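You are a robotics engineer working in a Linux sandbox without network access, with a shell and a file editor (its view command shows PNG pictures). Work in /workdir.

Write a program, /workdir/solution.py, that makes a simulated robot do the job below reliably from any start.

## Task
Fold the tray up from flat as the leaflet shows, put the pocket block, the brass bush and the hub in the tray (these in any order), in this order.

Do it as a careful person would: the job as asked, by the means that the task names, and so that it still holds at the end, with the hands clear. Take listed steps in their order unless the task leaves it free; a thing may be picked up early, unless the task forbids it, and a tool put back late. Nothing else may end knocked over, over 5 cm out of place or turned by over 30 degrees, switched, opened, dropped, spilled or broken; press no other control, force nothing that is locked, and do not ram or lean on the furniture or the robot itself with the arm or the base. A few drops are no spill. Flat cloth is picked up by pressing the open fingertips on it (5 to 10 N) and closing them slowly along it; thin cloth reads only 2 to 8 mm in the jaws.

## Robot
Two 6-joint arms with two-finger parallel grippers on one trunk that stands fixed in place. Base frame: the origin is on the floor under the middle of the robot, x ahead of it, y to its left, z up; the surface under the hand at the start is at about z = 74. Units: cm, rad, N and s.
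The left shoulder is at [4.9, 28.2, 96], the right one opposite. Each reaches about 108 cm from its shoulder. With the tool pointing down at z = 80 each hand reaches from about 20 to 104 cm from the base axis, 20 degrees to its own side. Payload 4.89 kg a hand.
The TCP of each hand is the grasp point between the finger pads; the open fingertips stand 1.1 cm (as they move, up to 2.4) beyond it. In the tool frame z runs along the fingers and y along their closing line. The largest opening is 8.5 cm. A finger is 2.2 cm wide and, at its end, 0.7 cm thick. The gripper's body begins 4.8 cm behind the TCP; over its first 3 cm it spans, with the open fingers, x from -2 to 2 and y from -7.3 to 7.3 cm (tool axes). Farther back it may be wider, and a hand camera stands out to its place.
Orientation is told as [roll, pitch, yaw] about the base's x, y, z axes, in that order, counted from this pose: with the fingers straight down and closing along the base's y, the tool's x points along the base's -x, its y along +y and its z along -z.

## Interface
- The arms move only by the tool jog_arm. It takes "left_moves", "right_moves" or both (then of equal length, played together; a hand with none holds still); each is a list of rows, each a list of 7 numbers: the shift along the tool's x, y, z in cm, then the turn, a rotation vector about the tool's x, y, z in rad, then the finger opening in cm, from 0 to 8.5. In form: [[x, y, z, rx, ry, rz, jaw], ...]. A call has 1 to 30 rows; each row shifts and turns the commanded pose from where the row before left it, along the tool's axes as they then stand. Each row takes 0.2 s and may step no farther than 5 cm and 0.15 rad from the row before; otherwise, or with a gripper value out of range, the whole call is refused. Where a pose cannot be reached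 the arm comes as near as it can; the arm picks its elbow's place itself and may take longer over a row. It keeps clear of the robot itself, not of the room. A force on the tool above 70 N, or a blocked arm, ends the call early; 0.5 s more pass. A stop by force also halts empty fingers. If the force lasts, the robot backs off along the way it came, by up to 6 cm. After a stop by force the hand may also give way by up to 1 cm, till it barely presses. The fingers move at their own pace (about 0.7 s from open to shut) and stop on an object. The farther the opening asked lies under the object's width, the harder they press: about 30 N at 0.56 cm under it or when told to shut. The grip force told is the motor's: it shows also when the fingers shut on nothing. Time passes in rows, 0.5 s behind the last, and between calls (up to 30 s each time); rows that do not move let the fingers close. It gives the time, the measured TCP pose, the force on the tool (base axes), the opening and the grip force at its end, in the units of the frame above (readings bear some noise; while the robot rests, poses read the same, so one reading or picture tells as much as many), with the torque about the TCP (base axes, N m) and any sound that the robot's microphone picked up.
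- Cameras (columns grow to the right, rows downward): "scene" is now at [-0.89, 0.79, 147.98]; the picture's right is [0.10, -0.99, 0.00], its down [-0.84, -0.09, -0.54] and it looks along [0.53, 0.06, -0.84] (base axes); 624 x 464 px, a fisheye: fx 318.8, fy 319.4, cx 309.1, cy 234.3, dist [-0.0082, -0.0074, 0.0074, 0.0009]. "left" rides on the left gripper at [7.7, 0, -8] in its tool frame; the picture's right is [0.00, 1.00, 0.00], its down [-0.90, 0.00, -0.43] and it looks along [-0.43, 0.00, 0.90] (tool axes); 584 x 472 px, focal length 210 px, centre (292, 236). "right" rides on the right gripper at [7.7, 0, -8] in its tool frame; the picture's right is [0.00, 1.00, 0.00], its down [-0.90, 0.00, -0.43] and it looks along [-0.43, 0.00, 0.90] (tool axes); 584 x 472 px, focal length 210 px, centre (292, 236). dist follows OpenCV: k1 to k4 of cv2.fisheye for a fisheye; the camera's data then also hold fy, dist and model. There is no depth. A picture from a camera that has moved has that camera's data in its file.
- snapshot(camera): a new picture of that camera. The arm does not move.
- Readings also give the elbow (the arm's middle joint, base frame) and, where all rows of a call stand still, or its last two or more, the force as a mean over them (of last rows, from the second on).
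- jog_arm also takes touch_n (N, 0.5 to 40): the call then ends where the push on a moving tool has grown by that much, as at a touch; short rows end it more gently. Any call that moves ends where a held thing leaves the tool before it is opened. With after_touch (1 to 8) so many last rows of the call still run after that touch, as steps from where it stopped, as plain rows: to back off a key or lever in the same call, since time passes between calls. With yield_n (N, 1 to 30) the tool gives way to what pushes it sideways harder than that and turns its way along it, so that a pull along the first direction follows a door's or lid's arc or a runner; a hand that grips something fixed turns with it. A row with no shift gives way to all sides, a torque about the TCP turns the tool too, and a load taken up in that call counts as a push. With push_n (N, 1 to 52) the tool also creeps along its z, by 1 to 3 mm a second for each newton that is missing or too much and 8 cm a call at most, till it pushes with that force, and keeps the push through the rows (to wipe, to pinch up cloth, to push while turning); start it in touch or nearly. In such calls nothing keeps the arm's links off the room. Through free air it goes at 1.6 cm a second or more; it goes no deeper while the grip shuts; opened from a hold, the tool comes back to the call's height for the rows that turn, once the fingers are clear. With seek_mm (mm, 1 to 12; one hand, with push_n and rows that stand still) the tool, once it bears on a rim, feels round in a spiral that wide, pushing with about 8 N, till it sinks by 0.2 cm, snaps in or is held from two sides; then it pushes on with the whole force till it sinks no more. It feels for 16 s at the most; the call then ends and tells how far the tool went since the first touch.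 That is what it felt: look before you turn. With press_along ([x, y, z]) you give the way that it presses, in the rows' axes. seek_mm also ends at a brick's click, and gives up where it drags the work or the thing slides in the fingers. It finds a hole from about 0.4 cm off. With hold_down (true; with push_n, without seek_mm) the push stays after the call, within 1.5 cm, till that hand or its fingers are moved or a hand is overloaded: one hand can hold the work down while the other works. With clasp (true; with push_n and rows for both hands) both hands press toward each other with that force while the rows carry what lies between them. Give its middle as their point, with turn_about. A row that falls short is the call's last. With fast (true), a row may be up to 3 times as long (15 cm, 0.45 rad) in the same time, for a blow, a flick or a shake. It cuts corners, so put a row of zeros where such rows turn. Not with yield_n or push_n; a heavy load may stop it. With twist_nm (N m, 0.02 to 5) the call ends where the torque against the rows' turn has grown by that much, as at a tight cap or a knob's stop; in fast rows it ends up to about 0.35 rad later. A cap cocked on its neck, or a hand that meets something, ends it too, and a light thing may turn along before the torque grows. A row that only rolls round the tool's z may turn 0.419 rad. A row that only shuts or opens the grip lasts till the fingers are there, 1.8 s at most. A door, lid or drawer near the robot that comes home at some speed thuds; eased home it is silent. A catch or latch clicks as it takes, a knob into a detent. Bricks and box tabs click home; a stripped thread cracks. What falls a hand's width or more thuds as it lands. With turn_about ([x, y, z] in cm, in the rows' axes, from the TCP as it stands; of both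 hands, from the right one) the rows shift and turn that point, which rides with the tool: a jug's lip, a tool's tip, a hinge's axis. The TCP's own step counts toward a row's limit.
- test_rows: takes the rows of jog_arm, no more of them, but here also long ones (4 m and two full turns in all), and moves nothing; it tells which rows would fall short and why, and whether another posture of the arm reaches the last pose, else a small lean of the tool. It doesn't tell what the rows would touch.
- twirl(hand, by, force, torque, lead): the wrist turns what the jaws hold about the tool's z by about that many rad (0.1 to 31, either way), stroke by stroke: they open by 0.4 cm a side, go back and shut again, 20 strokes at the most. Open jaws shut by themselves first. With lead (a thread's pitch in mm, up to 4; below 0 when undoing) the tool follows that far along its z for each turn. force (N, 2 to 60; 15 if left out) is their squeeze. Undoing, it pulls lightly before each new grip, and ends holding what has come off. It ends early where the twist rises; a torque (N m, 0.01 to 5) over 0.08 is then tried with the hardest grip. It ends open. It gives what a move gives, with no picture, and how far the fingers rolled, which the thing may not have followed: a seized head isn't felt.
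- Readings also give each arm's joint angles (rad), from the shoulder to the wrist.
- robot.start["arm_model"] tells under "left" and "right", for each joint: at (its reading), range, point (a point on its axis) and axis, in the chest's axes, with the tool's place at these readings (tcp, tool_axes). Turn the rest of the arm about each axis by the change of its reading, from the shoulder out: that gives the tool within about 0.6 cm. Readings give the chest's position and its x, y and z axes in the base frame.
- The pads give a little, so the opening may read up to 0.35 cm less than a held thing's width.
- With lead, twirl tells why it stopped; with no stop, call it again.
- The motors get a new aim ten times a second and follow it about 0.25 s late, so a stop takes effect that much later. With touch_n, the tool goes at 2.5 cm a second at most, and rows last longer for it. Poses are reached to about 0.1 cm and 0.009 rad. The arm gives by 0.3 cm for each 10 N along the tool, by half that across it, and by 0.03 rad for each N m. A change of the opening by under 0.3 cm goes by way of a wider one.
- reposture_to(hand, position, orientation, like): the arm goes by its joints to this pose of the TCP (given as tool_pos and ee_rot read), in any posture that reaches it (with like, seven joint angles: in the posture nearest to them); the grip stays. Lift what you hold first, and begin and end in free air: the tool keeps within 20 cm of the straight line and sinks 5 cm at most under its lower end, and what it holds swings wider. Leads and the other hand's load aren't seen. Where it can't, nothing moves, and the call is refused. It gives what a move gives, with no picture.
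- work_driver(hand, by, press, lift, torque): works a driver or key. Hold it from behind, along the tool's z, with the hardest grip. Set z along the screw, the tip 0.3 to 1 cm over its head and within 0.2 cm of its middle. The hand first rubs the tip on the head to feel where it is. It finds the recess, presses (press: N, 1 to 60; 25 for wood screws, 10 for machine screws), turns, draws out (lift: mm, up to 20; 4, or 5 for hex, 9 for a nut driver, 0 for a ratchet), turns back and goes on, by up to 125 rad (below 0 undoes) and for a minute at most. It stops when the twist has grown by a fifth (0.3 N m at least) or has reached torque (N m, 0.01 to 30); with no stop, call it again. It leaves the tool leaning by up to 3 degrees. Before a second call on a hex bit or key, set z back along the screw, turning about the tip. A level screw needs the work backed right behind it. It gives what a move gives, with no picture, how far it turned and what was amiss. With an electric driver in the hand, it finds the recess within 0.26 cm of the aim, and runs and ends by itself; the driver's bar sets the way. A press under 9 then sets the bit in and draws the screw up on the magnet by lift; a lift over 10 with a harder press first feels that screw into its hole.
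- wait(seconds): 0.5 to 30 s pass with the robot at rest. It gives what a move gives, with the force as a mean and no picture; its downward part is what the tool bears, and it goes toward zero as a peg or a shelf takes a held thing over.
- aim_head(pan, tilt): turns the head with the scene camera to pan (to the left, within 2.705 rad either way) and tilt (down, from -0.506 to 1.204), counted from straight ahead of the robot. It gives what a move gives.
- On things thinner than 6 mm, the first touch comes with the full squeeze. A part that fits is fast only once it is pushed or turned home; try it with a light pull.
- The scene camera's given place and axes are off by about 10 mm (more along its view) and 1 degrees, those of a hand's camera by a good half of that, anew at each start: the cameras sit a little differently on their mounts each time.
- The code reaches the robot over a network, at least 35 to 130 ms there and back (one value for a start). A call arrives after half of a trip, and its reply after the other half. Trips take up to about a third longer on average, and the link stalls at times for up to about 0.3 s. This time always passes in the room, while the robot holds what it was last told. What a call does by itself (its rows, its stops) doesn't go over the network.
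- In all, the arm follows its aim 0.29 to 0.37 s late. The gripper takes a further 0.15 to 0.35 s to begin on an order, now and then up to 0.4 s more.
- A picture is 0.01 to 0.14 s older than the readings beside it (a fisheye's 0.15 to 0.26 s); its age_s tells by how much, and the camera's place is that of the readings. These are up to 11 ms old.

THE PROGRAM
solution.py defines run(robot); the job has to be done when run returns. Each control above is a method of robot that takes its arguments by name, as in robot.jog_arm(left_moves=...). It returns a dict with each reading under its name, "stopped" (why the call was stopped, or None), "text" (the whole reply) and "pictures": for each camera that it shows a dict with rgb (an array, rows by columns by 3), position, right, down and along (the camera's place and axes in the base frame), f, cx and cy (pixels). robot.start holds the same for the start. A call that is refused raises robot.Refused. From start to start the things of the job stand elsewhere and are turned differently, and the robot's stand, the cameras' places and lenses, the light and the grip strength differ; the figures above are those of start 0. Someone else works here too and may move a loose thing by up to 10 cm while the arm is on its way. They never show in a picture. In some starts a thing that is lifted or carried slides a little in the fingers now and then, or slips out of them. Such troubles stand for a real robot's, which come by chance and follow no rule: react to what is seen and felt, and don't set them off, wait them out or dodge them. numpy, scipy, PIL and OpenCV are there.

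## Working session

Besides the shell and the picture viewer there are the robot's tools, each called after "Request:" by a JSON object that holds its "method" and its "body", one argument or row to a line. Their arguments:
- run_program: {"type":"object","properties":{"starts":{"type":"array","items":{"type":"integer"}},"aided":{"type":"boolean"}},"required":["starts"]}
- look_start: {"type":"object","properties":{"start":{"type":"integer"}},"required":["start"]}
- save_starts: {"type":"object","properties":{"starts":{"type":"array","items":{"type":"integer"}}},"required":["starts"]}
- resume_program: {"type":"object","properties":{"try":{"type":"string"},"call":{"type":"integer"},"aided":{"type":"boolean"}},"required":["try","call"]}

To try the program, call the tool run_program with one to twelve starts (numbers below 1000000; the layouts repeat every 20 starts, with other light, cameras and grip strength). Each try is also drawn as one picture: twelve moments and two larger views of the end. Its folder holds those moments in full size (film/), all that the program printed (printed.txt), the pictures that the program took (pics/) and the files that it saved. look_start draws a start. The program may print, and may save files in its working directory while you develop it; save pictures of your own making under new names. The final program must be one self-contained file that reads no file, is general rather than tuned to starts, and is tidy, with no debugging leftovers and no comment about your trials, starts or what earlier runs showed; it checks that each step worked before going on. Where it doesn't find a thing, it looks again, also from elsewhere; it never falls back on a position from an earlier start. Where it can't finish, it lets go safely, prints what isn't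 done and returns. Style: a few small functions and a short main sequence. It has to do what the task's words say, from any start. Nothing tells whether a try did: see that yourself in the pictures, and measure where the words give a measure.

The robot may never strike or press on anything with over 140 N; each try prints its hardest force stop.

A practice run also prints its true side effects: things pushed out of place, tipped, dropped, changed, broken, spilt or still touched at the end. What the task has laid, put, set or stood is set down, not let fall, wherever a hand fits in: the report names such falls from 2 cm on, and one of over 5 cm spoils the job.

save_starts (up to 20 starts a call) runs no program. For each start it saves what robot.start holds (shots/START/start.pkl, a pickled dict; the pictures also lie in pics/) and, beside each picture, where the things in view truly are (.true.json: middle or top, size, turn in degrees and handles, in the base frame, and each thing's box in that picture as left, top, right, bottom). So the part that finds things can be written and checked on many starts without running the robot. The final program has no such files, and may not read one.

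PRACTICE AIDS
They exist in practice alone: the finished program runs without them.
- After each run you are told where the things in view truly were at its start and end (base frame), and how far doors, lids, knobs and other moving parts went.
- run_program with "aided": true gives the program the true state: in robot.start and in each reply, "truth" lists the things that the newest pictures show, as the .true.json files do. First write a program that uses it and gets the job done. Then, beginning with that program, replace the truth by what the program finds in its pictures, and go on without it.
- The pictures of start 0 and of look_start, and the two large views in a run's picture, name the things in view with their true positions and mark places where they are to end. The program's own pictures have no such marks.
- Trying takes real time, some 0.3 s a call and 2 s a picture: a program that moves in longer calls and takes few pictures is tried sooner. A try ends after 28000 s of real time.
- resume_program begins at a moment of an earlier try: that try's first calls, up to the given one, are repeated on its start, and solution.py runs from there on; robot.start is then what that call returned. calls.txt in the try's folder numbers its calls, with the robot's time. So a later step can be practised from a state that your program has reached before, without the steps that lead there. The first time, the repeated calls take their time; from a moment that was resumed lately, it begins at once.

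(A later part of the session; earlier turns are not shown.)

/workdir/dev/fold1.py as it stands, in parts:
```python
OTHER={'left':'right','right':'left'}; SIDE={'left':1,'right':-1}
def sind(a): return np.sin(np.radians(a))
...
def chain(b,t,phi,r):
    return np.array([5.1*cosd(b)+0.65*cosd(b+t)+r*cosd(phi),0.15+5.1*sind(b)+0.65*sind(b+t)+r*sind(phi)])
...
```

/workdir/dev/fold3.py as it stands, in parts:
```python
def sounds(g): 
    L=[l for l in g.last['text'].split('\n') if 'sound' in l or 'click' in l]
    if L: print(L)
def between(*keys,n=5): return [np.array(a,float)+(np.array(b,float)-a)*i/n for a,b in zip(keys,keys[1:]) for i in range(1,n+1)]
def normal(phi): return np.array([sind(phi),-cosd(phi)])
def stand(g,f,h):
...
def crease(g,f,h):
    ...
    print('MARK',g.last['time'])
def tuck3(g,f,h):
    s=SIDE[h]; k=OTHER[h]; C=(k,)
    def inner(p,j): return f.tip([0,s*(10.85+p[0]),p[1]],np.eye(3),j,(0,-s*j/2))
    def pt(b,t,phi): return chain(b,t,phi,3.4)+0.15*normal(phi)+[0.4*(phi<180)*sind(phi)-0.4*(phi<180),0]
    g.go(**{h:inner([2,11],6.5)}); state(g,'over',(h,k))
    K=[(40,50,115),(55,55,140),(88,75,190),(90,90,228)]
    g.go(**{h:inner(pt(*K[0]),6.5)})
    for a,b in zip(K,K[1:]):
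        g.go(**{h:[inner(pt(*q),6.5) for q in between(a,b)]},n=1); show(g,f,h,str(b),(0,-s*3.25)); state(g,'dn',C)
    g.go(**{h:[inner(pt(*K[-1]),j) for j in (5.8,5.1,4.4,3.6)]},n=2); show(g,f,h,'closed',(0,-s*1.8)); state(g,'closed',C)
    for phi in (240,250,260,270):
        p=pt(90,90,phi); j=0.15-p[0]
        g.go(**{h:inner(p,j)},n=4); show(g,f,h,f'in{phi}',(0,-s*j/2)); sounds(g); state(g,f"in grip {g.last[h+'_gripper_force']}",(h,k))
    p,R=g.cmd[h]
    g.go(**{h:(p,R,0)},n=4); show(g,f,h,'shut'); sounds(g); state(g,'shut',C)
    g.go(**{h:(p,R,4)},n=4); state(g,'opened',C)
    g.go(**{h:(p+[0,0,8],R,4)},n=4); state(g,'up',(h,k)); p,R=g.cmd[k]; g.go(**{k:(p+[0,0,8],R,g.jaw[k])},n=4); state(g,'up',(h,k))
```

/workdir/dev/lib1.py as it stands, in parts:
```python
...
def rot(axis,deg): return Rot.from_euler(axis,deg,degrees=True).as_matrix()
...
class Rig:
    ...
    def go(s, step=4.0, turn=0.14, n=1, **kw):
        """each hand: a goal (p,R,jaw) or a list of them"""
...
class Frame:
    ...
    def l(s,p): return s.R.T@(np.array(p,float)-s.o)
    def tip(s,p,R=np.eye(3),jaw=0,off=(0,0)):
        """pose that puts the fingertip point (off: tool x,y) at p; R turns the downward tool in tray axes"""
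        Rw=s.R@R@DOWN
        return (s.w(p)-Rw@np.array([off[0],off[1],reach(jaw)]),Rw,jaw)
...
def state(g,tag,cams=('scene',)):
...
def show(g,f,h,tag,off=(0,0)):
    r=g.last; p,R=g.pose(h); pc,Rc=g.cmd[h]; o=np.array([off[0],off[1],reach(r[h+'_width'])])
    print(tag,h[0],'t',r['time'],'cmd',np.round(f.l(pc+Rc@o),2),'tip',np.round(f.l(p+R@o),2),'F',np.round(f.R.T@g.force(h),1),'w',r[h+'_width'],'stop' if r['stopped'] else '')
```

Request:
{"method": "resume_program", "body": {
  "try": "021_start0",
  "call": 120,
  "aided": true
}}

```text
start 0: the program ran to its end; ended at 286 s after 34 calls; force stops 0; side effects: none; picture: runs/022_start0/film.png
truly, at the start (base frame, cm): tray middle [62.6, 6.7, 74.1], turned -107.0 degrees; pocket block middle [63.9, 34.2, 75.1], turned -90.0 degrees; tray inside top [63.0, 6.6, 74.3], turned -107.0 degrees; brass bush middle [76.1, -9.9, 75.6], turned 118.0 degrees; hub middle [62.8, -21.3, 75.3], turned 105.0 degrees; tray left front ear middle [58.3, 21.9, 74.1], turned to 0.0 degrees (shut 90.0, open 0.0); tray left wall top middle [67.4, 22.3, 74.1], turned to 0.0 degrees (shut 90.0, open 0.0); tray left inner wall middle [68.2, 25.0, 74.1], turned to 0.0 degrees (shut 90.0, open 0.0); tray left outer wall middle [66.5, 19.5, 74.1], turned to 0.0 degrees (shut 90.0, open 0.0); tray right inner wall middle [57.0, -11.6, 74.1], turned to 0.0 degrees (shut 90.0, open 0.0); tray right back ear middle [66.9, -8.4, 74.1], turned to 0.0 degrees (shut 90.0, open 0.0); tray right wall top middle [57.8, -8.8, 74.1], turned to 0.0 degrees (shut 90.0, open 0.0); tray left back ear middle [74.7, 16.8, 74.1], turned to 0.0 degrees (shut 90.0, open 0.0); tray right outer wall middle [58.7, -6.1, 74.1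], turned to 0.0 degrees (shut 90.0, open 0.0); tray front wall middle [54.3, 9.3, 74.1], turned to 0.0 degrees (shut 90.0, open 0.0); tray back wall middle [70.9, 4.2, 74.1], turned to 0.0 degrees (shut 90.0, open 0.0)
truly, at the end (base frame, cm): tray middle [62.3, 6.8, 74.1], turned -108.0 degrees; pocket block middle [63.9, 34.2, 75.1], turned -90.0 degrees; tray inside top [62.7, 6.7, 74.3], turned -108.0 degrees; brass bush middle [76.1, -9.9, 75.6], turned 118.0 degrees; hub middle [62.8, -21.3, 75.3], turned 105.0 degrees; tray left inner wall middle [65.8, 17.9, 79.7], turned to 52.5 degrees (shut 90.0, open 0.0); tray left wall top middle [66.5, 20.1, 78.4], turned to 54.8 degrees (shut 90.0, open 0.0); tray left back ear middle [69.5, 16.1, 77.0], turned to 78.0 degrees (shut 90.0, open 0.0); tray left front ear middle [61.8, 18.5, 77.0], turned to 78.3 degrees (shut 90.0, open 0.0); tray left outer wall middle [66.1, 18.7, 76.1], turned to 50.3 degrees (shut 90.0, open 0.0); tray right back ear middle [62.8, -5.1, 77.0], turned to 73.7 degrees (shut 90.0, open 0.0); tray right front ear middle [54.9, -2.9, 77.0], turned to 68.1 degrees (shut 90.0, open 0.0); tray right outer wall middle [58.3, -6.0, 74.2], turned to 1.0 degrees (shut 90.0, open 0.0); tray right wall top middle [57.4, -8.7, 74.2], turned to 0.0 degrees (shut 90.0, open 0.0); tray back wall middle [68.7, 4.8, 76.7], turned to 79.0 degrees (shut 90.0, open 0.0); tray front wall middle [56.0, 8.8, 76.7], turned to 79.4 degrees (shut 90.0, open 0.0)
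truly, parts that move: tray left front ear turns from 90 (shut) to 0 (open) degrees: 0 at the start, 0 to 90.1 on the way, 78.3 at the end; tray left wall top turns from 90 (shut) to 0 (open) degrees: 0 at the start, 0 to 95.9 on the way, 54.8 at the end; tray left inner wall turns from 90 (shut) to 0 (open) degrees: 0 at the start, 0 to 90.2 on the way, 52.5 at the end; tray left outer wall turns from 90 (shut) to 0 (open) degrees: 0 at the start, 0 to 90.5 on the way, 50.3 at the end; tray right inner wall turns from 90 (shut) to 0 (open) degrees: 0 at the start, 0 to 0 on the way, -0 at the end; tray right back ear turns from 90 (shut) to 0 (open) degrees: 0 at the start, 0 to 80 on the way, 73.7 at the end; tray right wall top turns from 90 (shut) to 0 (open) degrees: 0 at the start, 0 to 0 on the way, 0 at the end; tray left back ear turns from 90 (shut) to 0 (open) degrees: 0 at the start, 0 to 90.1 on the way, 78 at the end
## over 62.2 6.3 0 B=85.6 lfe=83.0 lbe=83.1 rfe=74.9 rbe=78.9 lo=49.2 lt=54.6 li=22.5
(55, 55, 140) l t 263.6 cmd [-0.   10.9   7.24] tip [ 0.03 10.87  7.15] F [0.1 0.9 0.5] w 6.51 
## dn 62.2 6.3 0 B=85.6 lfe=85.5 lbe=85.5 rfe=75.0 rbe=79.1 lo=62.1 lt=59.3 li=22.6
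(88, 75, 190) l t 265.4 cmd [0.   7.03 5.  ] tip [-0.04  6.89  4.93] F [-0.4  0.7  0.1] w 6.51 
## dn 62.2 6.3 0 B=85.6 lfe=88.2 lbe=88.2 rfe=75.0 rbe=79.1 lo=80.6 lt=78.4 li=29.8
(90, 90, 228) l t 267.2 cmd [-0.    7.81  2.85] tip [0.01 7.56 2.99] F [-1.3 -3.6  2.4] w 6.62 
## dn 62.2 6.3 0 B=85.7 lfe=88.7 lbe=88.7 rfe=74.9 rbe=79.0 lo=84.1 lt=60.8 li=75.9
closed l t 269.6 cmd [-0.    7.81  2.83] tip [0.08 7.83 2.76] F [-0.2  2.4 -0.8] w 3.68 
## closed 62.5 6.9 0 B=86.1 lfe=89.6 lbe=89.6 rfe=68.0 rbe=72.4 lo=89.8 lt=76.2 li=58.4
STOP stopped in row 4 (left hand): the held thing left the tool; the commanded pose is now the measured one
in240 l t 271.0 cmd [-0.    8.32  2.62] tip [0.05 8.3  2.62] F [-0.2  1.  -0.4] w 2.53 stop
## in grip 1.9 62.3 6.3 0 B=84.9 lfe=89.3 lbe=89.3 rfe=72.9 rbe=77.6 lo=88.0 lt=86.6 li=59.7
in250 l t 273.4 cmd [-0.    8.9   2.11] tip [0.07 8.86 2.18] F [-0.2 -1.7  1.7] w 2.16 
## in grip 0.8 62.2 6.4 0 B=84.7 lfe=89.4 lbe=89.3 rfe=72.7 rbe=78.1 lo=88.6 lt=91.5 li=67.2
in260 l t 275.8 cmd [0.   9.46 1.92] tip [0.   9.32 2.12] F [ 1.3 -2.6  4.8] w 1.84 
## in grip 13.0 62.2 6.4 0 B=84.8 lfe=89.4 lbe=89.4 rfe=72.5 rbe=77.7 lo=88.7 lt=87.0 li=77.2
in270 l t 277.9 cmd [-0.   10.05  1.84] tip [0.05 9.79 2.14] F [-0.8 -5.1  7. ] w 1.58 
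## in grip 27.8 62.3 6.5 0 B=84.8 lfe=89.4 lbe=89.4 rfe=71.3 rbe=76.4 lo=88.8 lt=79.1 li=89.4
shut l t 279.6 cmd [-0.   10.52  1.84] tip [ 0.06 10.26  2.14] F [-1.1 -2.6  7.1] w 1.55 
## shut 62.3 6.5 0 B=84.8 lfe=89.4 lbe=89.4 rfe=71.3 rbe=76.4 lo=88.8 lt=78.6 li=90.2
## opened 62.2 6.5 0 B=84.7 lfe=89.1 lbe=89.1 rfe=72.2 rbe=77.3 lo=86.9 lt=72.6 li=76.2
## up 62.3 6.8 0 B=84.5 lfe=82.4 lbe=82.4 rfe=68.2 rbe=73.8 lo=50.3 lt=54.8 li=52.5 ro=1.0
## up 62.3 6.8 0 F=79.4 B=79.0 lfe=78.3 lbe=78.0 rfe=68.1 rbe=73.7 lo=50.3 lt=54.8 li=52.5 ro=1.0
```

```bash
cd /workdir && python - <<'EOF'
s=open('dev/fold3.py').read()
a=s.index('def tuck3')
new='''def tuck3(g,f,h):
    s=SIDE[h]; k=OTHER[h]; C=(k,)
    def inner(p,j): return f.tip([0,s*(10.85+p[0]),p[1]],np.eye(3),j,(0,-s*j/2))
    def pt(b,t,phi): return chain(b,t,phi,3.4)+0.15*normal(phi)
    g.go(**{h:inner([2,11],6.5)}); state(g,'over',(h,k))
    K=[(40,50,115),(55,55,140),(85,80,200)]
    g.go(**{h:[inner(pt(*q),6.5) for q in [K[0]]+between(*K)]}); show(g,f,h,'200',(0,-s*3.25)); state(g,'dn',C)
    p=pt(90,80,203)
    g.go(**{h:[inner(p,j) for j in (5.8,5.0,0.2-p[0])]},n=2); show(g,f,h,'closed',(0,-s*2)); state(g,'closed',C)
    for phi,z in ((215,3.5),(230,2.9),(243,2.6),(253,2.7),(262,2.85),(270,3.0)):
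        u=-0.65-0.15/abs(sind(phi))-(5.3-z)*np.tan(np.radians(270-phi)); j=0.15-u
        g.go(**{h:inner((u,z),j)},n=4); show(g,f,h,f'in{phi}',(0,-s*j/2)); sounds(g); state(g,f"in grip {g.last[h+'_gripper_force']}",(k,))
    p,R=g.cmd[h]
    g.go(**{h:(p,R,0)},n=4); show(g,f,h,'shut'); sounds(g); state(g,'shut',(h,k))
    g.go(**{h:(p,R,1.3)},n=4); sounds(g); state(g,'eased',C)
    g.go(**{h:(p,R,4)},n=4); sounds(g); state(g,'opened',C)
    g.go(**{h:(p+[0,0,8],R,4)},n=4); state(g,'up',(h,k)); p,R=g.cmd[k]; g.go(**{k:(p+[0,0,8],R,g.jaw[k])},n=4); state(g,'up',(h,k))
'''
open('dev/fold3.py','w').write(s[:a]+new)
EOF
cat dev/lib1.py dev/fold1.py dev/fold3.py > solution.py && cat >> solution.py <<'EOF'
def run(robot):
    g=Rig(robot); f=Frame([62.35,6.4],-17.5)
    tuck3(g,f,'left')
EOF
```

```text
(no output)
```

Request:
{"method": "resume_program", "body": {
  "try": "021_start0",
  "call": 120,
  "aided": true
}}

```text
start 0: the program ran to its end; ended at 288 s after 32 calls; force stops 0; side effects: none; picture: runs/023_start0/film.png
truly, at the start (base frame, cm): tray middle [62.6, 6.7, 74.1], turned -107.0 degrees; pocket block middle [63.9, 34.2, 75.1], turned -90.0 degrees; tray inside top [63.0, 6.6, 74.3], turned -107.0 degrees; brass bush middle [76.1, -9.9, 75.6], turned 118.0 degrees; hub middle [62.8, -21.3, 75.3], turned 105.0 degrees; tray left front ear middle [58.3, 21.9, 74.1], turned to 0.0 degrees (shut 90.0, open 0.0); tray left wall top middle [67.4, 22.3, 74.1], turned to 0.0 degrees (shut 90.0, open 0.0); tray left inner wall middle [68.2, 25.0, 74.1], turned to 0.0 degrees (shut 90.0, open 0.0); tray left outer wall middle [66.5, 19.5, 74.1], turned to 0.0 degrees (shut 90.0, open 0.0); tray right inner wall middle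 [57.0, -11.6, 74.1], turned to 0.0 degrees (shut 90.0, open 0.0); tray right back ear middle [66.9, -8.4, 74.1], turned to 0.0 degrees (shut 90.0, open 0.0); tray right wall top middle [57.8, -8.8, 74.1], turned to 0.0 degrees (shut 90.0, open 0.0); tray left back ear middle [74.7, 16.8, 74.1], turned to 0.0 degrees (shut 90.0, open 0.0); tray right outer wall middle [58.7, -6.1, 74.1], turned to 0.0 degrees (shut 90.0, open 0.0); tray front wall middle [54.3, 9.3, 74.1], turned to 0.0 degrees (shut 90.0, open 0.0); tray back wall middle [70.9, 4.2, 74.1], turned to 0.0 degrees (shut 90.0, open 0.0)
truly, at the end (base frame, cm): tray middle [62.3, 6.8, 74.1], turned -108.0 degrees; pocket block middle [63.9, 34.2, 75.1], turned -90.0 degrees; tray inside top [62.7, 6.7, 74.3], turned -108.0 degrees; brass bush middle [76.1, -9.9, 75.6], turned 118.0 degrees; hub middle [62.8, -21.3, 75.3], turned 105.0 degrees; tray left inner wall middle [65.8, 17.9, 79.8], turned to 50.3 degrees (shut 90.0, open 0.0); tray left wall top middle [66.6, 20.1, 78.4], turned to 55.1 degrees (shut 90.0, open 0.0); tray left back ear middle [69.5, 16.1, 77.0], turned to 78.0 degrees (shut 90.0, open 0.0); tray left front ear middle [61.9, 18.5, 77.0], turned to 78.3 degrees (shut 90.0, open 0.0); tray left outer wall middle [66.1, 18.7, 76.1], turned to 50.2 degrees (shut 90.0, open 0.0); tray right back ear middle [62.8, -5.1, 77.0], turned to 74.4 degrees (shut 90.0, open 0.0); tray right front ear middle [54.9, -2.9, 77.0], turned to 68.1 degrees (shut 90.0, open 0.0); tray right outer wall middle [58.3, -6.0, 74.2], turned to 1.0 degrees (shut 90.0, open 0.0); tray right wall top middle [57.4, -8.7, 74.2], turned to 0.0 degrees (shut 90.0, open 0.0); tray back wall middle [68.7, 4.8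, 76.7], turned to 79.0 degrees (shut 90.0, open 0.0); tray front wall middle [56.0, 8.8, 76.7], turned to 79.4 degrees (shut 90.0, open 0.0)
truly, parts that move: tray left front ear turns from 90 (shut) to 0 (open) degrees: 0 at the start, 0 to 89.9 on the way, 78.3 at the end; tray left wall top turns from 90 (shut) to 0 (open) degrees: 0 at the start, 0 to 94.8 on the way, 55.1 at the end; tray left inner wall turns from 90 (shut) to 0 (open) degrees: 0 at the start, 0 to 92.4 on the way, 50.3 at the end; tray left outer wall turns from 90 (shut) to 0 (open) degrees: 0 at the start, 0 to 88.9 on the way, 50.2 at the end; tray right inner wall turns from 90 (shut) to 0 (open) degrees: 0 at the start, 0 to 0 on the way, -0 at the end; tray right back ear turns from 90 (shut) to 0 (open) degrees: 0 at the start, 0 to 79.1 on the way, 74.4 at the end; tray right wall top turns from 90 (shut) to 0 (open) degrees: 0 at the start, 0 to 0 on the way, 0 at the end; tray left back ear turns from 90 (shut) to 0 (open) degrees: 0 at the start, 0 to 89.9 on the way, 78 at the end
## over 62.2 6.3 0 B=85.6 lfe=83.0 lbe=83.1 rfe=74.9 rbe=78.9 lo=49.2 lt=54.6 li=22.5
200 l t 263.8 cmd [-0.    7.42  4.38] tip [-0.03  7.37  4.4 ] F [-0.5  0.2  2.1] w 6.51 
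## dn 62.2 6.3 0 B=85.6 lfe=88.8 lbe=88.8 rfe=75.0 rbe=79.1 lo=84.8 lt=83.0 li=31.0
closed l t 265.8 cmd [-0.    7.04  4.18] tip [-0.04  7.06  4.13] F [ 0.6  0.9 -0.4] w 4.07 
## closed 62.2 6.4 0 B=85.6 lfe=89.2 lbe=89.2 rfe=74.5 rbe=78.4 lo=87.4 lt=81.4 li=34.2
STOP stopped in row 4 (left hand): the held thing left the tool; the commanded pose is now the measured one
in215 l t 267.6 cmd [-0.    7.35  3.57] tip [0.05 7.42 3.59] F [-0.4  0.2 -0.3] w 3.68 stop
## in grip 0.7 62.3 6.4 0 B=84.9 lfe=89.3 lbe=89.3 rfe=74.2 rbe=78.3 lo=88.2 lt=89.8 li=33.8
STOP stopped in row 4 (left hand): the held thing left the tool; the commanded pose is now the measured one
in230 l t 269.0 cmd [-0.    7.75  3.38] tip [0.07 7.85 3.44] F [0.3 0.5 2.6] w 3.29 stop
## in grip 0.2 62.2 6.2 0 B=84.9 lfe=89.2 lbe=89.2 rfe=73.5 rbe=78.8 lo=87.5 lt=92.2 li=38.2
in243 l t 270.6 cmd [-0.    8.66  2.59] tip [0.13 8.74 2.67] F [ 0.5 -0.4  2.6] w 2.2 
## in grip 1.5 62.3 6.4 0 B=85.3 lfe=89.8 lbe=89.8 rfe=73.2 rbe=78.4 lo=88.6 lt=94.8 li=58.1
STOP stopped in row 4 (left hand): the held thing left the tool; the commanded pose is now the measured one
in253 l t 273.1 cmd [0.   9.25 2.7 ] tip [0.07 9.34 2.83] F [ 0.3  0.2 -0.6] w 1.92 stop
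## in grip 3.9 62.3 6.5 0 B=84.4 lfe=89.9 lbe=89.9 rfe=71.4 rbe=77.0 lo=88.7 lt=90.1 li=68.1
in262 l t 275.6 cmd [-0.    9.7   2.85] tip [0.13 9.74 2.97] F [-0.7 -0.8  0.6] w 1.64 
## in grip 14.0 62.3 6.6 0 B=84.4 lfe=89.4 lbe=89.4 rfe=69.8 rbe=76.0 lo=88.7 lt=86.6 li=77.7
in270 l t 278.3 cmd [-0.   10.05  2.99] tip [ 0.05 10.06  3.16] F [0.6 0.5 0.2] w 1.48 
## in grip 17.9 62.3 6.7 1 B=84.3 lfe=89.4 lbe=89.4 rfe=69.5 rbe=74.2 lo=88.7 lt=80.3 li=87.4 ro=1.0
shut l t 279.9 cmd [-0.   10.52  3.  ] tip [ 0.04 10.54  3.2 ] F [-0.1  1.6  0.6] w 1.42 
## shut 62.3 6.7 1 B=84.3 lfe=89.4 lbe=89.4 rfe=69.7 rbe=74.6 lo=88.9 lt=77.2 li=92.4 ro=1.0
## eased 62.3 6.7 0 B=83.8 lfe=89.4 lbe=89.4 rfe=69.4 rbe=75.4 lo=88.9 lt=81.4 li=85.4
## opened 62.3 6.7 0 B=83.7 lfe=88.9 lbe=88.9 rfe=69.5 rbe=75.5 lo=86.2 lt=73.5 li=64.3
## up 62.3 6.8 0 B=83.4 lfe=81.2 lbe=81.5 rfe=68.1 rbe=74.5 lo=50.2 lt=55.1 li=50.4 ro=1.0
## up 62.3 6.8 0 F=79.4 B=79.0 lfe=78.3 lbe=78.0 rfe=68.1 rbe=74.4 lo=50.2 lt=55.1 li=50.3 ro=1.0
```

```bash
cd /workdir && python - <<'EOF'
import cv2,glob,numpy as np
fs=sorted(glob.glob('runs/023_start0/pics/*right.png')); print(fs)
ims=[]
for f in fs[4:12]:
    im=cv2.imread(f)[::-1,::-1]; o=cv2.resize(im[35:105,212:372],None,fx=5,fy=5,interpolation=cv2.INTER_CUBIC); cv2.putText(o,f[-13:-4],(4,18),0,0.6,(0,255,255),2); ims.append(o)
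cv2.imwrite('mine/m.png',(255*(np.vstack([np.hstack(ims[i:i+2]) for i in range(0,8,2)])/255.)**0.7).astype('uint8'))
EOF
```

```text
['runs/023_start0/pics/148_right.png', 'runs/023_start0/pics/151_right.png', 'runs/023_start0/pics/153_right.png', 'runs/023_start0/pics/155_right.png', 'runs/023_start0/pics/157_right.png', 'runs/023_start0/pics/159_right.png', 'runs/023_start0/pics/161_right.png', 'runs/023_start0/pics/164_right.png', 'runs/023_start0/pics/166_right.png', 'runs/023_start0/pics/168_right.png', 'runs/023_start0/pics/171_right.png', 'runs/023_start0/pics/173_right.png', 'runs/023_start0/pics/175_right.png', 'runs/023_start0/pics/178_right.png', 'runs/023_start0/pics/182_right.png']
```

View /workdir/mine/m.png

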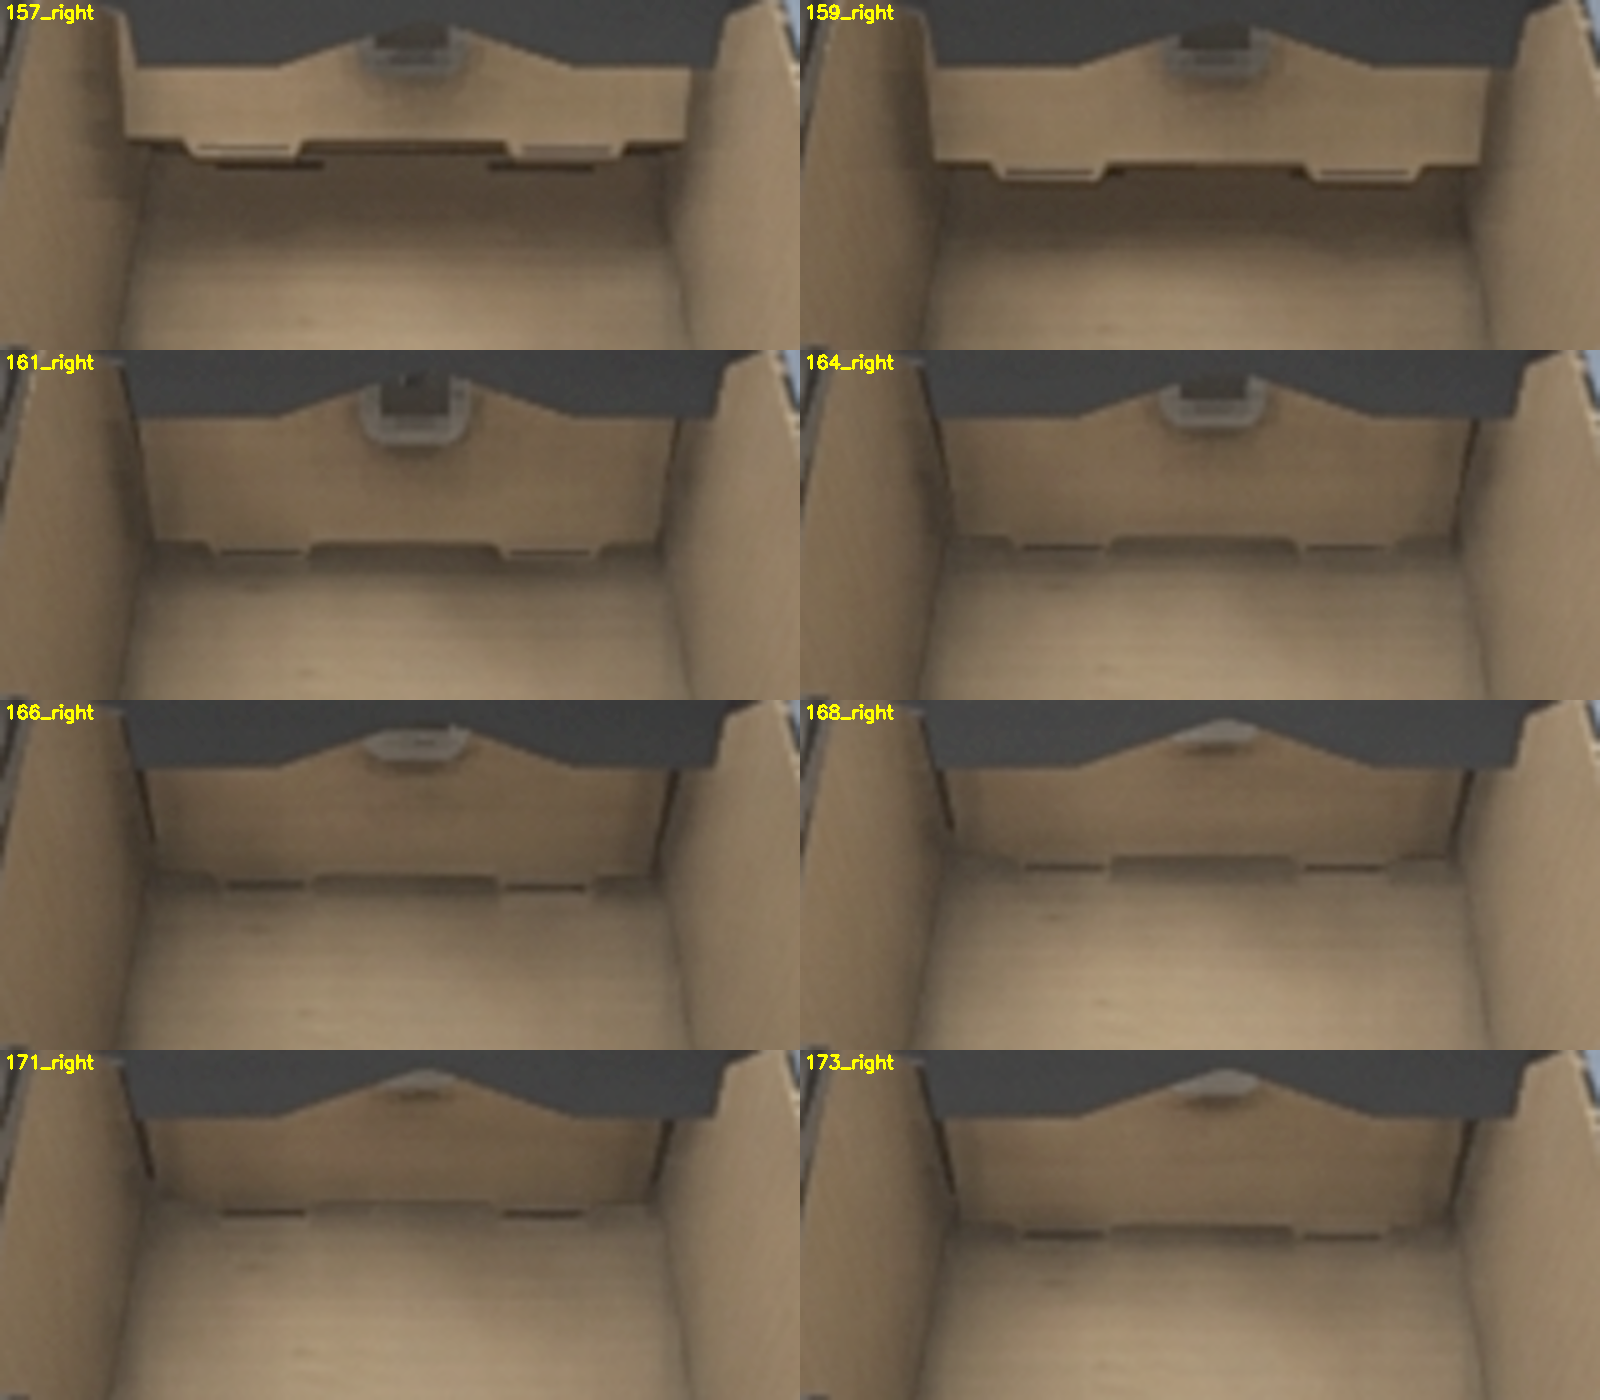

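```bash
cd /workdir && python - <<'EOF'
s=open('dev/fold3.py').read()
a=s.index('    for phi,z in ((215'); b=s.index("    p,R=g.cmd[h]\n    g.go(**{h:(p,R,0)},n=4); show(g,f,h,'shut')")
new='''    for u,z in ((-3.45,3.5),(-2.95,2.8),(-2.9,1.7),(-2.9,0.6),(-2.3,0.6),(-1.7,0.65),(-1.2,0.7),(-0.7,0.7)):
        j=0.15-u
        for i in range(3):
            if not g.go(**{h:inner((u,z),j)},n=3)['stopped']: break
        show(g,f,h,f'in{u}',(0,-s*j/2)); sounds(g); state(g,f"in grip {g.last[h+'_gripper_force']}",(k,))
'''
open('dev/fold3.py','w').write(s[:a]+new+s[b:])
EOF
cat dev/lib1.py dev/fold1.py dev/fold3.py > solution.py && cat >> solution.py <<'EOF'
def run(robot):
    g=Rig(robot); f=Frame([62.35,6.4],-17.5)
    tuck3(g,f,'left')
EOF
```

```text
(no output)
```

Request:
{"method": "resume_program", "body": {
  "try": "021_start0",
  "call": 120,
  "aided": true
}}

```text
start 0: the program ran to its end; ended at 297 s after 39 calls; force stops 0; side effects: none; picture: runs/024_start0/film.png
truly, at the start (base frame, cm): tray middle [62.6, 6.7, 74.1], turned -107.0 degrees; pocket block middle [63.9, 34.2, 75.1], turned -90.0 degrees; tray inside top [63.0, 6.6, 74.3], turned -107.0 degrees; brass bush middle [76.1, -9.9, 75.6], turned 118.0 degrees; hub middle [62.8, -21.3, 75.3], turned 105.0 degrees; tray left front ear middle [58.3, 21.9, 74.1], turned to 0.0 degrees (shut 90.0, open 0.0); tray left wall top middle [67.4, 22.3, 74.1], turned to 0.0 degrees (shut 90.0, open 0.0); tray left inner wall middle [68.2, 25.0, 74.1], turned to 0.0 degrees (shut 90.0, open 0.0); tray left outer wall middle [66.5, 19.5, 74.1], turned to 0.0 degrees (shut 90.0, open 0.0); tray right inner wall middle [57.0, -11.6, 74.1], turned to 0.0 degrees (shut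 90.0, open 0.0); tray right back ear middle [66.9, -8.4, 74.1], turned to 0.0 degrees (shut 90.0, open 0.0); tray right wall top middle [57.8, -8.8, 74.1], turned to 0.0 degrees (shut 90.0, open 0.0); tray left back ear middle [74.7, 16.8, 74.1], turned to 0.0 degrees (shut 90.0, open 0.0); tray right outer wall middle [58.7, -6.1, 74.1], turned to 0.0 degrees (shut 90.0, open 0.0); tray front wall middle [54.3, 9.3, 74.1], turned to 0.0 degrees (shut 90.0, open 0.0); tray back wall middle [70.9, 4.2, 74.1], turned to 0.0 degrees (shut 90.0, open 0.0)
truly, at the end (base frame, cm): tray middle [62.4, 6.4, 74.1], turned -108.0 degrees; pocket block middle [63.9, 34.2, 75.1], turned -90.0 degrees; tray inside top [62.8, 6.3, 74.3], turned -108.0 degrees; brass bush middle [76.1, -9.9, 75.6], turned 118.0 degrees; hub middle [62.8, -21.3, 75.3], turned 105.0 degrees; tray left wall top middle [65.6, 16.4, 79.3], turned to 76.4 degrees (shut 90.0, open 0.0); tray left inner wall middle [65.5, 16.1, 76.9], turned to 102.6 degrees (shut 90.0, open 0.0); tray left outer wall middle [65.7, 16.8, 76.7], turned to 89.6 degrees (shut 90.0, open 0.0); tray left front ear middle [62.0, 17.6, 76.9], turned to 89.5 degrees (shut 90.0, open 0.0); tray left back ear middle [69.1, 15.3, 76.9], turned to 89.5 degrees (shut 90.0, open 0.0); tray right back ear middle [62.7, -5.4, 76.9], turned to 76.0 degrees (shut 90.0, open 0.0); tray right front ear middle [55.4, -3.1, 76.8], turned to 74.6 degrees (shut 90.0, open 0.0); tray front wall middle [56.3, 8.4, 76.7], turned to 83.8 degrees (shut 90.0, open 0.0); tray back wall middle [68.5, 4.5, 76.7], turned to 83.7 degrees (shut 90.0, open 0.0); tray right outer wall middle [58.3, -6.4, 74.2], turned to 0.3 degrees (shut 90.0, open 0.0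); tray right wall top middle [57.5, -9.1, 74.2], turned to -0.0 degrees (shut 90.0, open 0.0)
truly, parts that move: tray left front ear turns from 90 (shut) to 0 (open) degrees: 0 at the start, 0 to 89.6 on the way, 89.5 at the end; tray left wall top turns from 90 (shut) to 0 (open) degrees: 0 at the start, 0 to 97.9 on the way, 76.4 at the end; tray left inner wall turns from 90 (shut) to 0 (open) degrees: 0 at the start, 0 to 109.9 on the way, 102.6 at the end; tray left outer wall turns from 90 (shut) to 0 (open) degrees: 0 at the start, 0 to 89.9 on the way, 89.6 at the end; tray right inner wall turns from 90 (shut) to 0 (open) degrees: 0 at the start, 0 to 0 on the way, -0 at the end; tray right back ear turns from 90 (shut) to 0 (open) degrees: 0 at the start, 0 to 79.1 on the way, 76 at the end; tray right wall top turns from 90 (shut) to 0 (open) degrees: 0 at the start, 0 to 0 on the way, -0 at the end; tray left back ear turns from 90 (shut) to 0 (open) degrees: 0 at the start, 0 to 89.6 on the way, 89.5 at the end
4.1 lt=83.4 li=31.4
closed l t 266.0 cmd [-0.    7.04  4.19] tip [0.01 7.07 4.12] F [-0.3  1.  -0.3] w 4.11 
## closed 62.3 6.4 0 B=85.6 lfe=89.3 lbe=89.3 rfe=74.0 rbe=78.1 lo=87.7 lt=81.0 li=33.8
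STOP stopped in row 3 (left hand): the held thing left the tool; the commanded pose is now the measured one
in-3.45 l t 269.0 cmd [0.   7.4  3.51] tip [0.05 7.45 3.59] F [-0.4  0.6  1.4] w 3.7 
## in grip 0.8 62.3 6.4 0 B=84.9 lfe=89.3 lbe=89.3 rfe=74.0 rbe=78.3 lo=87.9 lt=89.9 li=33.5
in-2.95 l t 271.1 cmd [0.  7.9 2.8] tip [0.12 7.88 2.89] F [ 0.3 -0.6  1.3] w 3.12 
## in grip 1.0 62.3 6.2 0 B=85.2 lfe=89.6 lbe=89.6 rfe=74.3 rbe=78.4 lo=89.9 lt=94.2 li=45.1
in-2.9 l t 272.5 cmd [-0.    7.95  1.71] tip [0.13 8.01 1.88] F [-0.3 -1.5  1.9] w 3.12 
## in grip 0.1 62.3 6.2 0 B=85.6 lfe=89.6 lbe=89.6 rfe=74.2 rbe=78.3 lo=89.9 lt=97.2 li=53.1
in-2.9 l t 273.9 cmd [-0.    7.95  0.61] tip [0.08 7.99 0.68] F [ 0.5 -0.7  2.3] w 3.12 
## in grip 0.4 62.4 6.5 0 B=85.9 lfe=89.5 lbe=89.5 rfe=73.5 rbe=77.1 lo=89.7 lt=97.9 li=55.7
STOP stopped in row 3 (left hand): the held thing left the tool; the commanded pose is now the measured one
in-2.3 l t 277.7 cmd [0.   8.55 0.61] tip [0.02 8.64 0.67] F [-0.5 -0.3  0.2] w 2.52 
## in grip 1.5 62.4 6.5 0 B=84.7 lfe=89.4 lbe=89.4 rfe=74.5 rbe=77.9 lo=88.6 lt=86.6 li=74.9
in-1.7 l t 279.1 cmd [-0.    9.15  0.65] tip [0.02 9.14 0.71] F [ 0.4 -0.3 -0.8] w 1.81 
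## in grip 7.3 62.3 6.4 0 B=83.9 lfe=89.4 lbe=89.4 rfe=74.9 rbe=78.4 lo=88.9 lt=76.9 li=92.9
STOP stopped in row 3 (left hand): the held thing left the tool; the commanded pose is now the measured one
in-1.2 l t 282.0 cmd [-0.    9.65  0.7 ] tip [0.03 9.56 0.8 ] F [0.  0.  0.1] w 1.44 
## in grip 1.2 62.3 6.4 0 B=83.8 lfe=89.4 lbe=89.4 rfe=75.0 rbe=78.2 lo=89.3 lt=72.0 li=101.7
in-0.7 l t 283.8 cmd [ 0.   10.15  0.7 ] tip [ 0.03 10.08  0.8 ] F [-0.1 -0.9 -0.5] w 0.92 
## in grip 11.7 62.4 6.4 0 B=83.8 lfe=89.6 lbe=89.6 rfe=74.8 rbe=76.8 lo=89.9 lt=70.2 li=109.9
shut l t 290.2 cmd [ 0.   10.58  0.7 ] tip [ 0.03 10.5   0.8 ] F [ 0.3  0.6 -0.3] w 0.92 
## shut 62.4 6.4 0 B=83.8 lfe=89.6 lbe=89.6 rfe=74.7 rbe=76.6 lo=89.9 lt=70.3 li=109.7
## eased 62.4 6.4 0 B=83.7 lfe=89.5 lbe=89.5 rfe=74.7 rbe=76.1 lo=89.6 lt=75.3 li=103.7
## opened 62.4 6.4 0 B=83.7 lfe=89.5 lbe=89.5 rfe=74.6 rbe=76.1 lo=89.6 lt=76.0 li=103.0
## up 62.4 6.4 0 B=83.7 lfe=89.5 lbe=89.5 rfe=74.7 rbe=76.1 lo=89.6 lt=76.3 li=102.7
## up 62.4 6.4 0 F=83.8 B=83.7 lfe=89.5 lbe=89.5 rfe=74.6 rbe=76.0 lo=89.6 lt=76.4 li=102.6
```

```bash
cd /workdir && tail -n 2 runs/024*/calls.txt; cat >> dev/fold3.py <<'EOF'
def seat(g,f,h):
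    s=SIDE[h]; k=OTHER[h]; RY=rot('z',-90*s)
    def at(z): return f.tip([0,s*10.3,z],RY)
    g.go(**{h:[at(9),at(6)]}); base=set(g.last['text'].split('\n'))
    for z in (5.2,4.9,4.6,4.3,4.0):
        g.go(**{h:at(z)},n=3); show(g,f,h,'seat'); print([l for l in g.last['text'].split('\n') if not l.startswith(('left','right','time','chest','head'))]); state(g,'seat',(h,))
    g.go(**{h:at(9)},n=3); state(g,'seated',(h,k))
EOF
cat dev/lib1.py dev/fold1.py dev/fold3.py > solution.py && cat >> solution.py <<'EOF'
def run(robot):
    g=Rig(robot); f=Frame([62.4,6.4],-17.5)
    seat(g,f,'left')
    g.go(right=f.tip([0,-14,9],rot('z',90)))
    print('MARK',g.last['time'])
    stand(g,f,'right'); crease(g,f,'right'); tuck3(g,f,'right'); seat(g,f,'right')
EOF
```

```text
158 297.4 s snapshot
159 297.4 s snapshot
```

Request:
{"method": "resume_program", "body": {
  "try": "024_start0",
  "call": 159,
  "aided": true
}}

```text
start 0: the program ran to its end; ended at 437 s after 130 calls; force stops 0; side effects: none; picture: runs/025_start0/film.png
truly, at the start (base frame, cm): tray middle [62.6, 6.7, 74.1], turned -107.0 degrees; pocket block middle [63.9, 34.2, 75.1], turned -90.0 degrees; tray inside top [63.0, 6.6, 74.3], turned -107.0 degrees; brass bush middle [76.1, -9.9, 75.6], turned 118.0 degrees; hub middle [62.8, -21.3, 75.3], turned 105.0 degrees; tray left front ear middle [58.3, 21.9, 74.1], turned to 0.0 degrees (shut 90.0, open 0.0); tray left wall top middle [67.4, 22.3, 74.1], turned to 0.0 degrees (shut 90.0, open 0.0); tray left inner wall middle [68.2, 25.0, 74.1], turned to 0.0 degrees (shut 90.0, open 0.0); tray left outer wall middle [66.5, 19.5, 74.1], turned to 0.0 degrees (shut 90.0, open 0.0); tray right inner wall middle [57.0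, -11.6, 74.1], turned to 0.0 degrees (shut 90.0, open 0.0); tray right back ear middle [66.9, -8.4, 74.1], turned to 0.0 degrees (shut 90.0, open 0.0); tray right wall top middle [57.8, -8.8, 74.1], turned to 0.0 degrees (shut 90.0, open 0.0); tray left back ear middle [74.7, 16.8, 74.1], turned to 0.0 degrees (shut 90.0, open 0.0); tray right outer wall middle [58.7, -6.1, 74.1], turned to 0.0 degrees (shut 90.0, open 0.0); tray front wall middle [54.3, 9.3, 74.1], turned to 0.0 degrees (shut 90.0, open 0.0); tray back wall middle [70.9, 4.2, 74.1], turned to 0.0 degrees (shut 90.0, open 0.0)
truly, at the end (base frame, cm): tray middle [62.3, 6.6, 74.1], turned -108.0 degrees; pocket block middle [63.9, 34.2, 75.1], turned -90.0 degrees; tray inside top [62.7, 6.5, 74.3], turned -108.0 degrees; brass bush middle [76.1, -9.9, 75.6], turned 118.0 degrees; hub middle [62.8, -21.3, 75.3], turned 105.0 degrees; tray left wall top middle [65.5, 16.7, 79.2], turned to 94.1 degrees (shut 90.0, open 0.0); tray right back ear middle [62.5, -5.8, 76.7], turned to 61.9 degrees (shut 90.0, open 0.0); tray right front ear middle [55.7, -2.8, 76.5], turned to 80.0 degrees (shut 90.0, open 0.0); tray left inner wall middle [65.4, 16.3, 76.7], turned to 85.0 degrees (shut 90.0, open 0.0); tray left outer wall middle [65.6, 17.0, 76.7], turned to 89.5 degrees (shut 90.0, open 0.0); tray right outer wall middle [58.2, -6.1, 74.4], turned to 5.3 degrees (shut 90.0, open 0.0); tray right wall top middle [57.3, -8.9, 74.7], turned to 2.7 degrees (shut 90.0, open 0.0); tray right inner wall middle [56.6, -11.1, 76.2], turned to 26.8 degrees (shut 90.0, open 0.0); tray front wall middle [56.5, 8.5, 76.7], turned to 91.5 degrees (shut 90.0, open 0.0); tray back wall middle [68.3, 4.7, 76.7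], turned to 86.2 degrees (shut 90.0, open 0.0); tray leaflet middle [95.3, -5.5, 87.3], turned -90.0 degrees
truly, parts that move: tray left front ear turns from 90 (shut) to 0 (open) degrees: 0 at the start, 0 to 90.1 on the way, 89.5 at the end; tray left wall top turns from 90 (shut) to 0 (open) degrees: 0 at the start, 0 to 97.8 on the way, 94.1 at the end; tray left inner wall turns from 90 (shut) to 0 (open) degrees: 0 at the start, 0 to 107.6 on the way, 85 at the end; tray left outer wall turns from 90 (shut) to 0 (open) degrees: 0 at the start, 0 to 90.2 on the way, 89.5 at the end; tray right inner wall turns from 90 (shut) to 0 (open) degrees: 0 at the start, 0 to 46.3 on the way, 26.8 at the end; tray right back ear turns from 90 (shut) to 0 (open) degrees: 0 at the start, 0 to 81.3 on the way, 61.9 at the end; tray right wall top turns from 90 (shut) to 0 (open) degrees: 0 at the start, 0 to 12.3 on the way, 2.7 at the end; tray left back ear turns from 90 (shut) to 0 (open) degrees: 0 at the start, 0 to 90.1 on the way, 89.5 at the end
2.46 
## in grip 0.0 62.3 6.6 0 B=86.3 lfe=89.6 lbe=89.6 rfe=83.3 rbe=66.9 lo=89.9 lt=94.7 li=85.2 ro=5.3 rt=2.7 ri=26.8
in-1.7 r t 410.4 cmd [ 0.   -9.15  0.65] tip [ 0.01 -9.26  0.49] F [ 0.1 -0.7  0.4] w 1.86 
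## in grip 0.0 62.3 6.6 0 B=86.3 lfe=89.6 lbe=89.6 rfe=83.0 rbe=66.1 lo=89.9 lt=94.7 li=85.2 ro=5.3 rt=2.7 ri=26.8
in-1.2 r t 412.2 cmd [-0.   -9.65  0.7 ] tip [ 0.01 -9.81  0.6 ] F [ 0.3 -0.4 -0.1] w 1.4 
## in grip 0.1 62.3 6.6 0 B=86.3 lfe=89.6 lbe=89.6 rfe=82.9 rbe=66.1 lo=89.9 lt=94.8 li=85.2 ro=5.3 rt=2.7 ri=26.8
in-0.7 r t 414.0 cmd [  0.   -10.15   0.7 ] tip [ -0.01 -10.25   0.66] F [0.1 0.  0.2] w 0.87 
## in grip 0.0 62.3 6.6 0 B=86.3 lfe=89.6 lbe=89.6 rfe=83.3 rbe=66.1 lo=89.9 lt=94.8 li=85.2 ro=5.3 rt=2.7 ri=26.8
shut r t 416.0 cmd [ -0.   -10.58   0.71] tip [ -0.03 -10.68   0.63] F [1.  0.7 0.5] w 0.31 
## shut 62.3 6.6 0 B=86.2 lfe=89.6 lbe=89.6 rfe=86.1 rbe=66.1 lo=89.8 lt=94.8 li=85.2 ro=5.3 rt=2.7 ri=26.8
## eased 62.3 6.6 0 B=86.2 lfe=89.6 lbe=89.6 rfe=81.1 rbe=65.9 lo=89.8 lt=94.8 li=85.1 ro=5.3 rt=2.7 ri=26.8
## opened 62.3 6.6 0 B=86.2 lfe=89.6 lbe=89.6 rfe=80.0 rbe=58.3 lo=89.8 lt=94.8 li=85.1 ro=5.3 rt=2.7 ri=26.8
## up 62.3 6.6 0 F=91.5 B=86.2 lfe=89.6 lbe=89.5 rfe=80.0 rbe=61.9 lo=89.7 lt=94.9 li=85.0 ro=5.3 rt=2.7
## up 62.3 6.6 0 F=91.5 lfe=89.5 lbe=89.5 rfe=80.0 rbe=61.9 lo=89.5 lt=94.1 li=85.0 ro=5.3 rt=2.7 ri=26.8
seat r t 430.1 cmd [ -0.  -10.3   5.2] tip [  0.02 -10.45   4.99] F [-0.8  0.3  0.9] w 0.0 
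[]
## seat 62.3 6.6 0 F=91.5 lfe=89.5 lbe=89.5 rfe=80.0 rbe=61.9 lo=89.5 lt=94.1 li=85.0 ro=5.3 rt=2.7 ri=26.8
seat r t 431.5 cmd [ -0.  -10.3   4.9] tip [  0.1  -10.4    4.68] F [-0.7 -0.4 -0.7] w 0.0 
[]
## seat 62.3 6.6 0 F=91.5 lfe=89.5 lbe=89.5 rfe=80.0 rbe=61.9 lo=89.5 lt=94.1 li=85.0 ro=5.3 rt=2.7 ri=26.8
seat r t 432.9 cmd [ -0.  -10.3   4.6] tip [  0.02 -10.44   4.4 ] F [-0.2 -1.1  0.2] w 0.0 
[]
## seat 62.3 6.6 0 F=91.5 lfe=89.5 lbe=89.5 rfe=80.0 rbe=61.9 lo=89.5 lt=94.1 li=85.0 ro=5.3 rt=2.7 ri=26.8
seat r t 434.3 cmd [ -0.  -10.3   4.3] tip [  0.02 -10.43   4.11] F [-0.3  0.2 -0.3] w 0.0 
[]
## seat 62.3 6.6 0 F=91.5 lfe=89.5 lbe=89.5 rfe=80.0 rbe=61.9 lo=89.5 lt=94.1 li=85.0 ro=5.3 rt=2.7 ri=26.8
seat r t 435.7 cmd [ -0.  -10.3   4. ] tip [  0.04 -10.42   3.77] F [ 1.   0.4 -0.4] w 0.0 
[]
## seat 62.3 6.6 0 F=91.5 lfe=89.5 lbe=89.5 rfe=80.0 rbe=61.9 lo=89.5 lt=94.1 li=85.0 ro=5.3 rt=2.7 ri=26.8
## seated 62.3 6.6 0 F=91.5 lfe=89.5 lbe=89.5 rfe=80.0 rbe=61.9 lo=89.5 lt=94.1 li=85.0 ro=5.3 rt=2.7 ri=26.8
```

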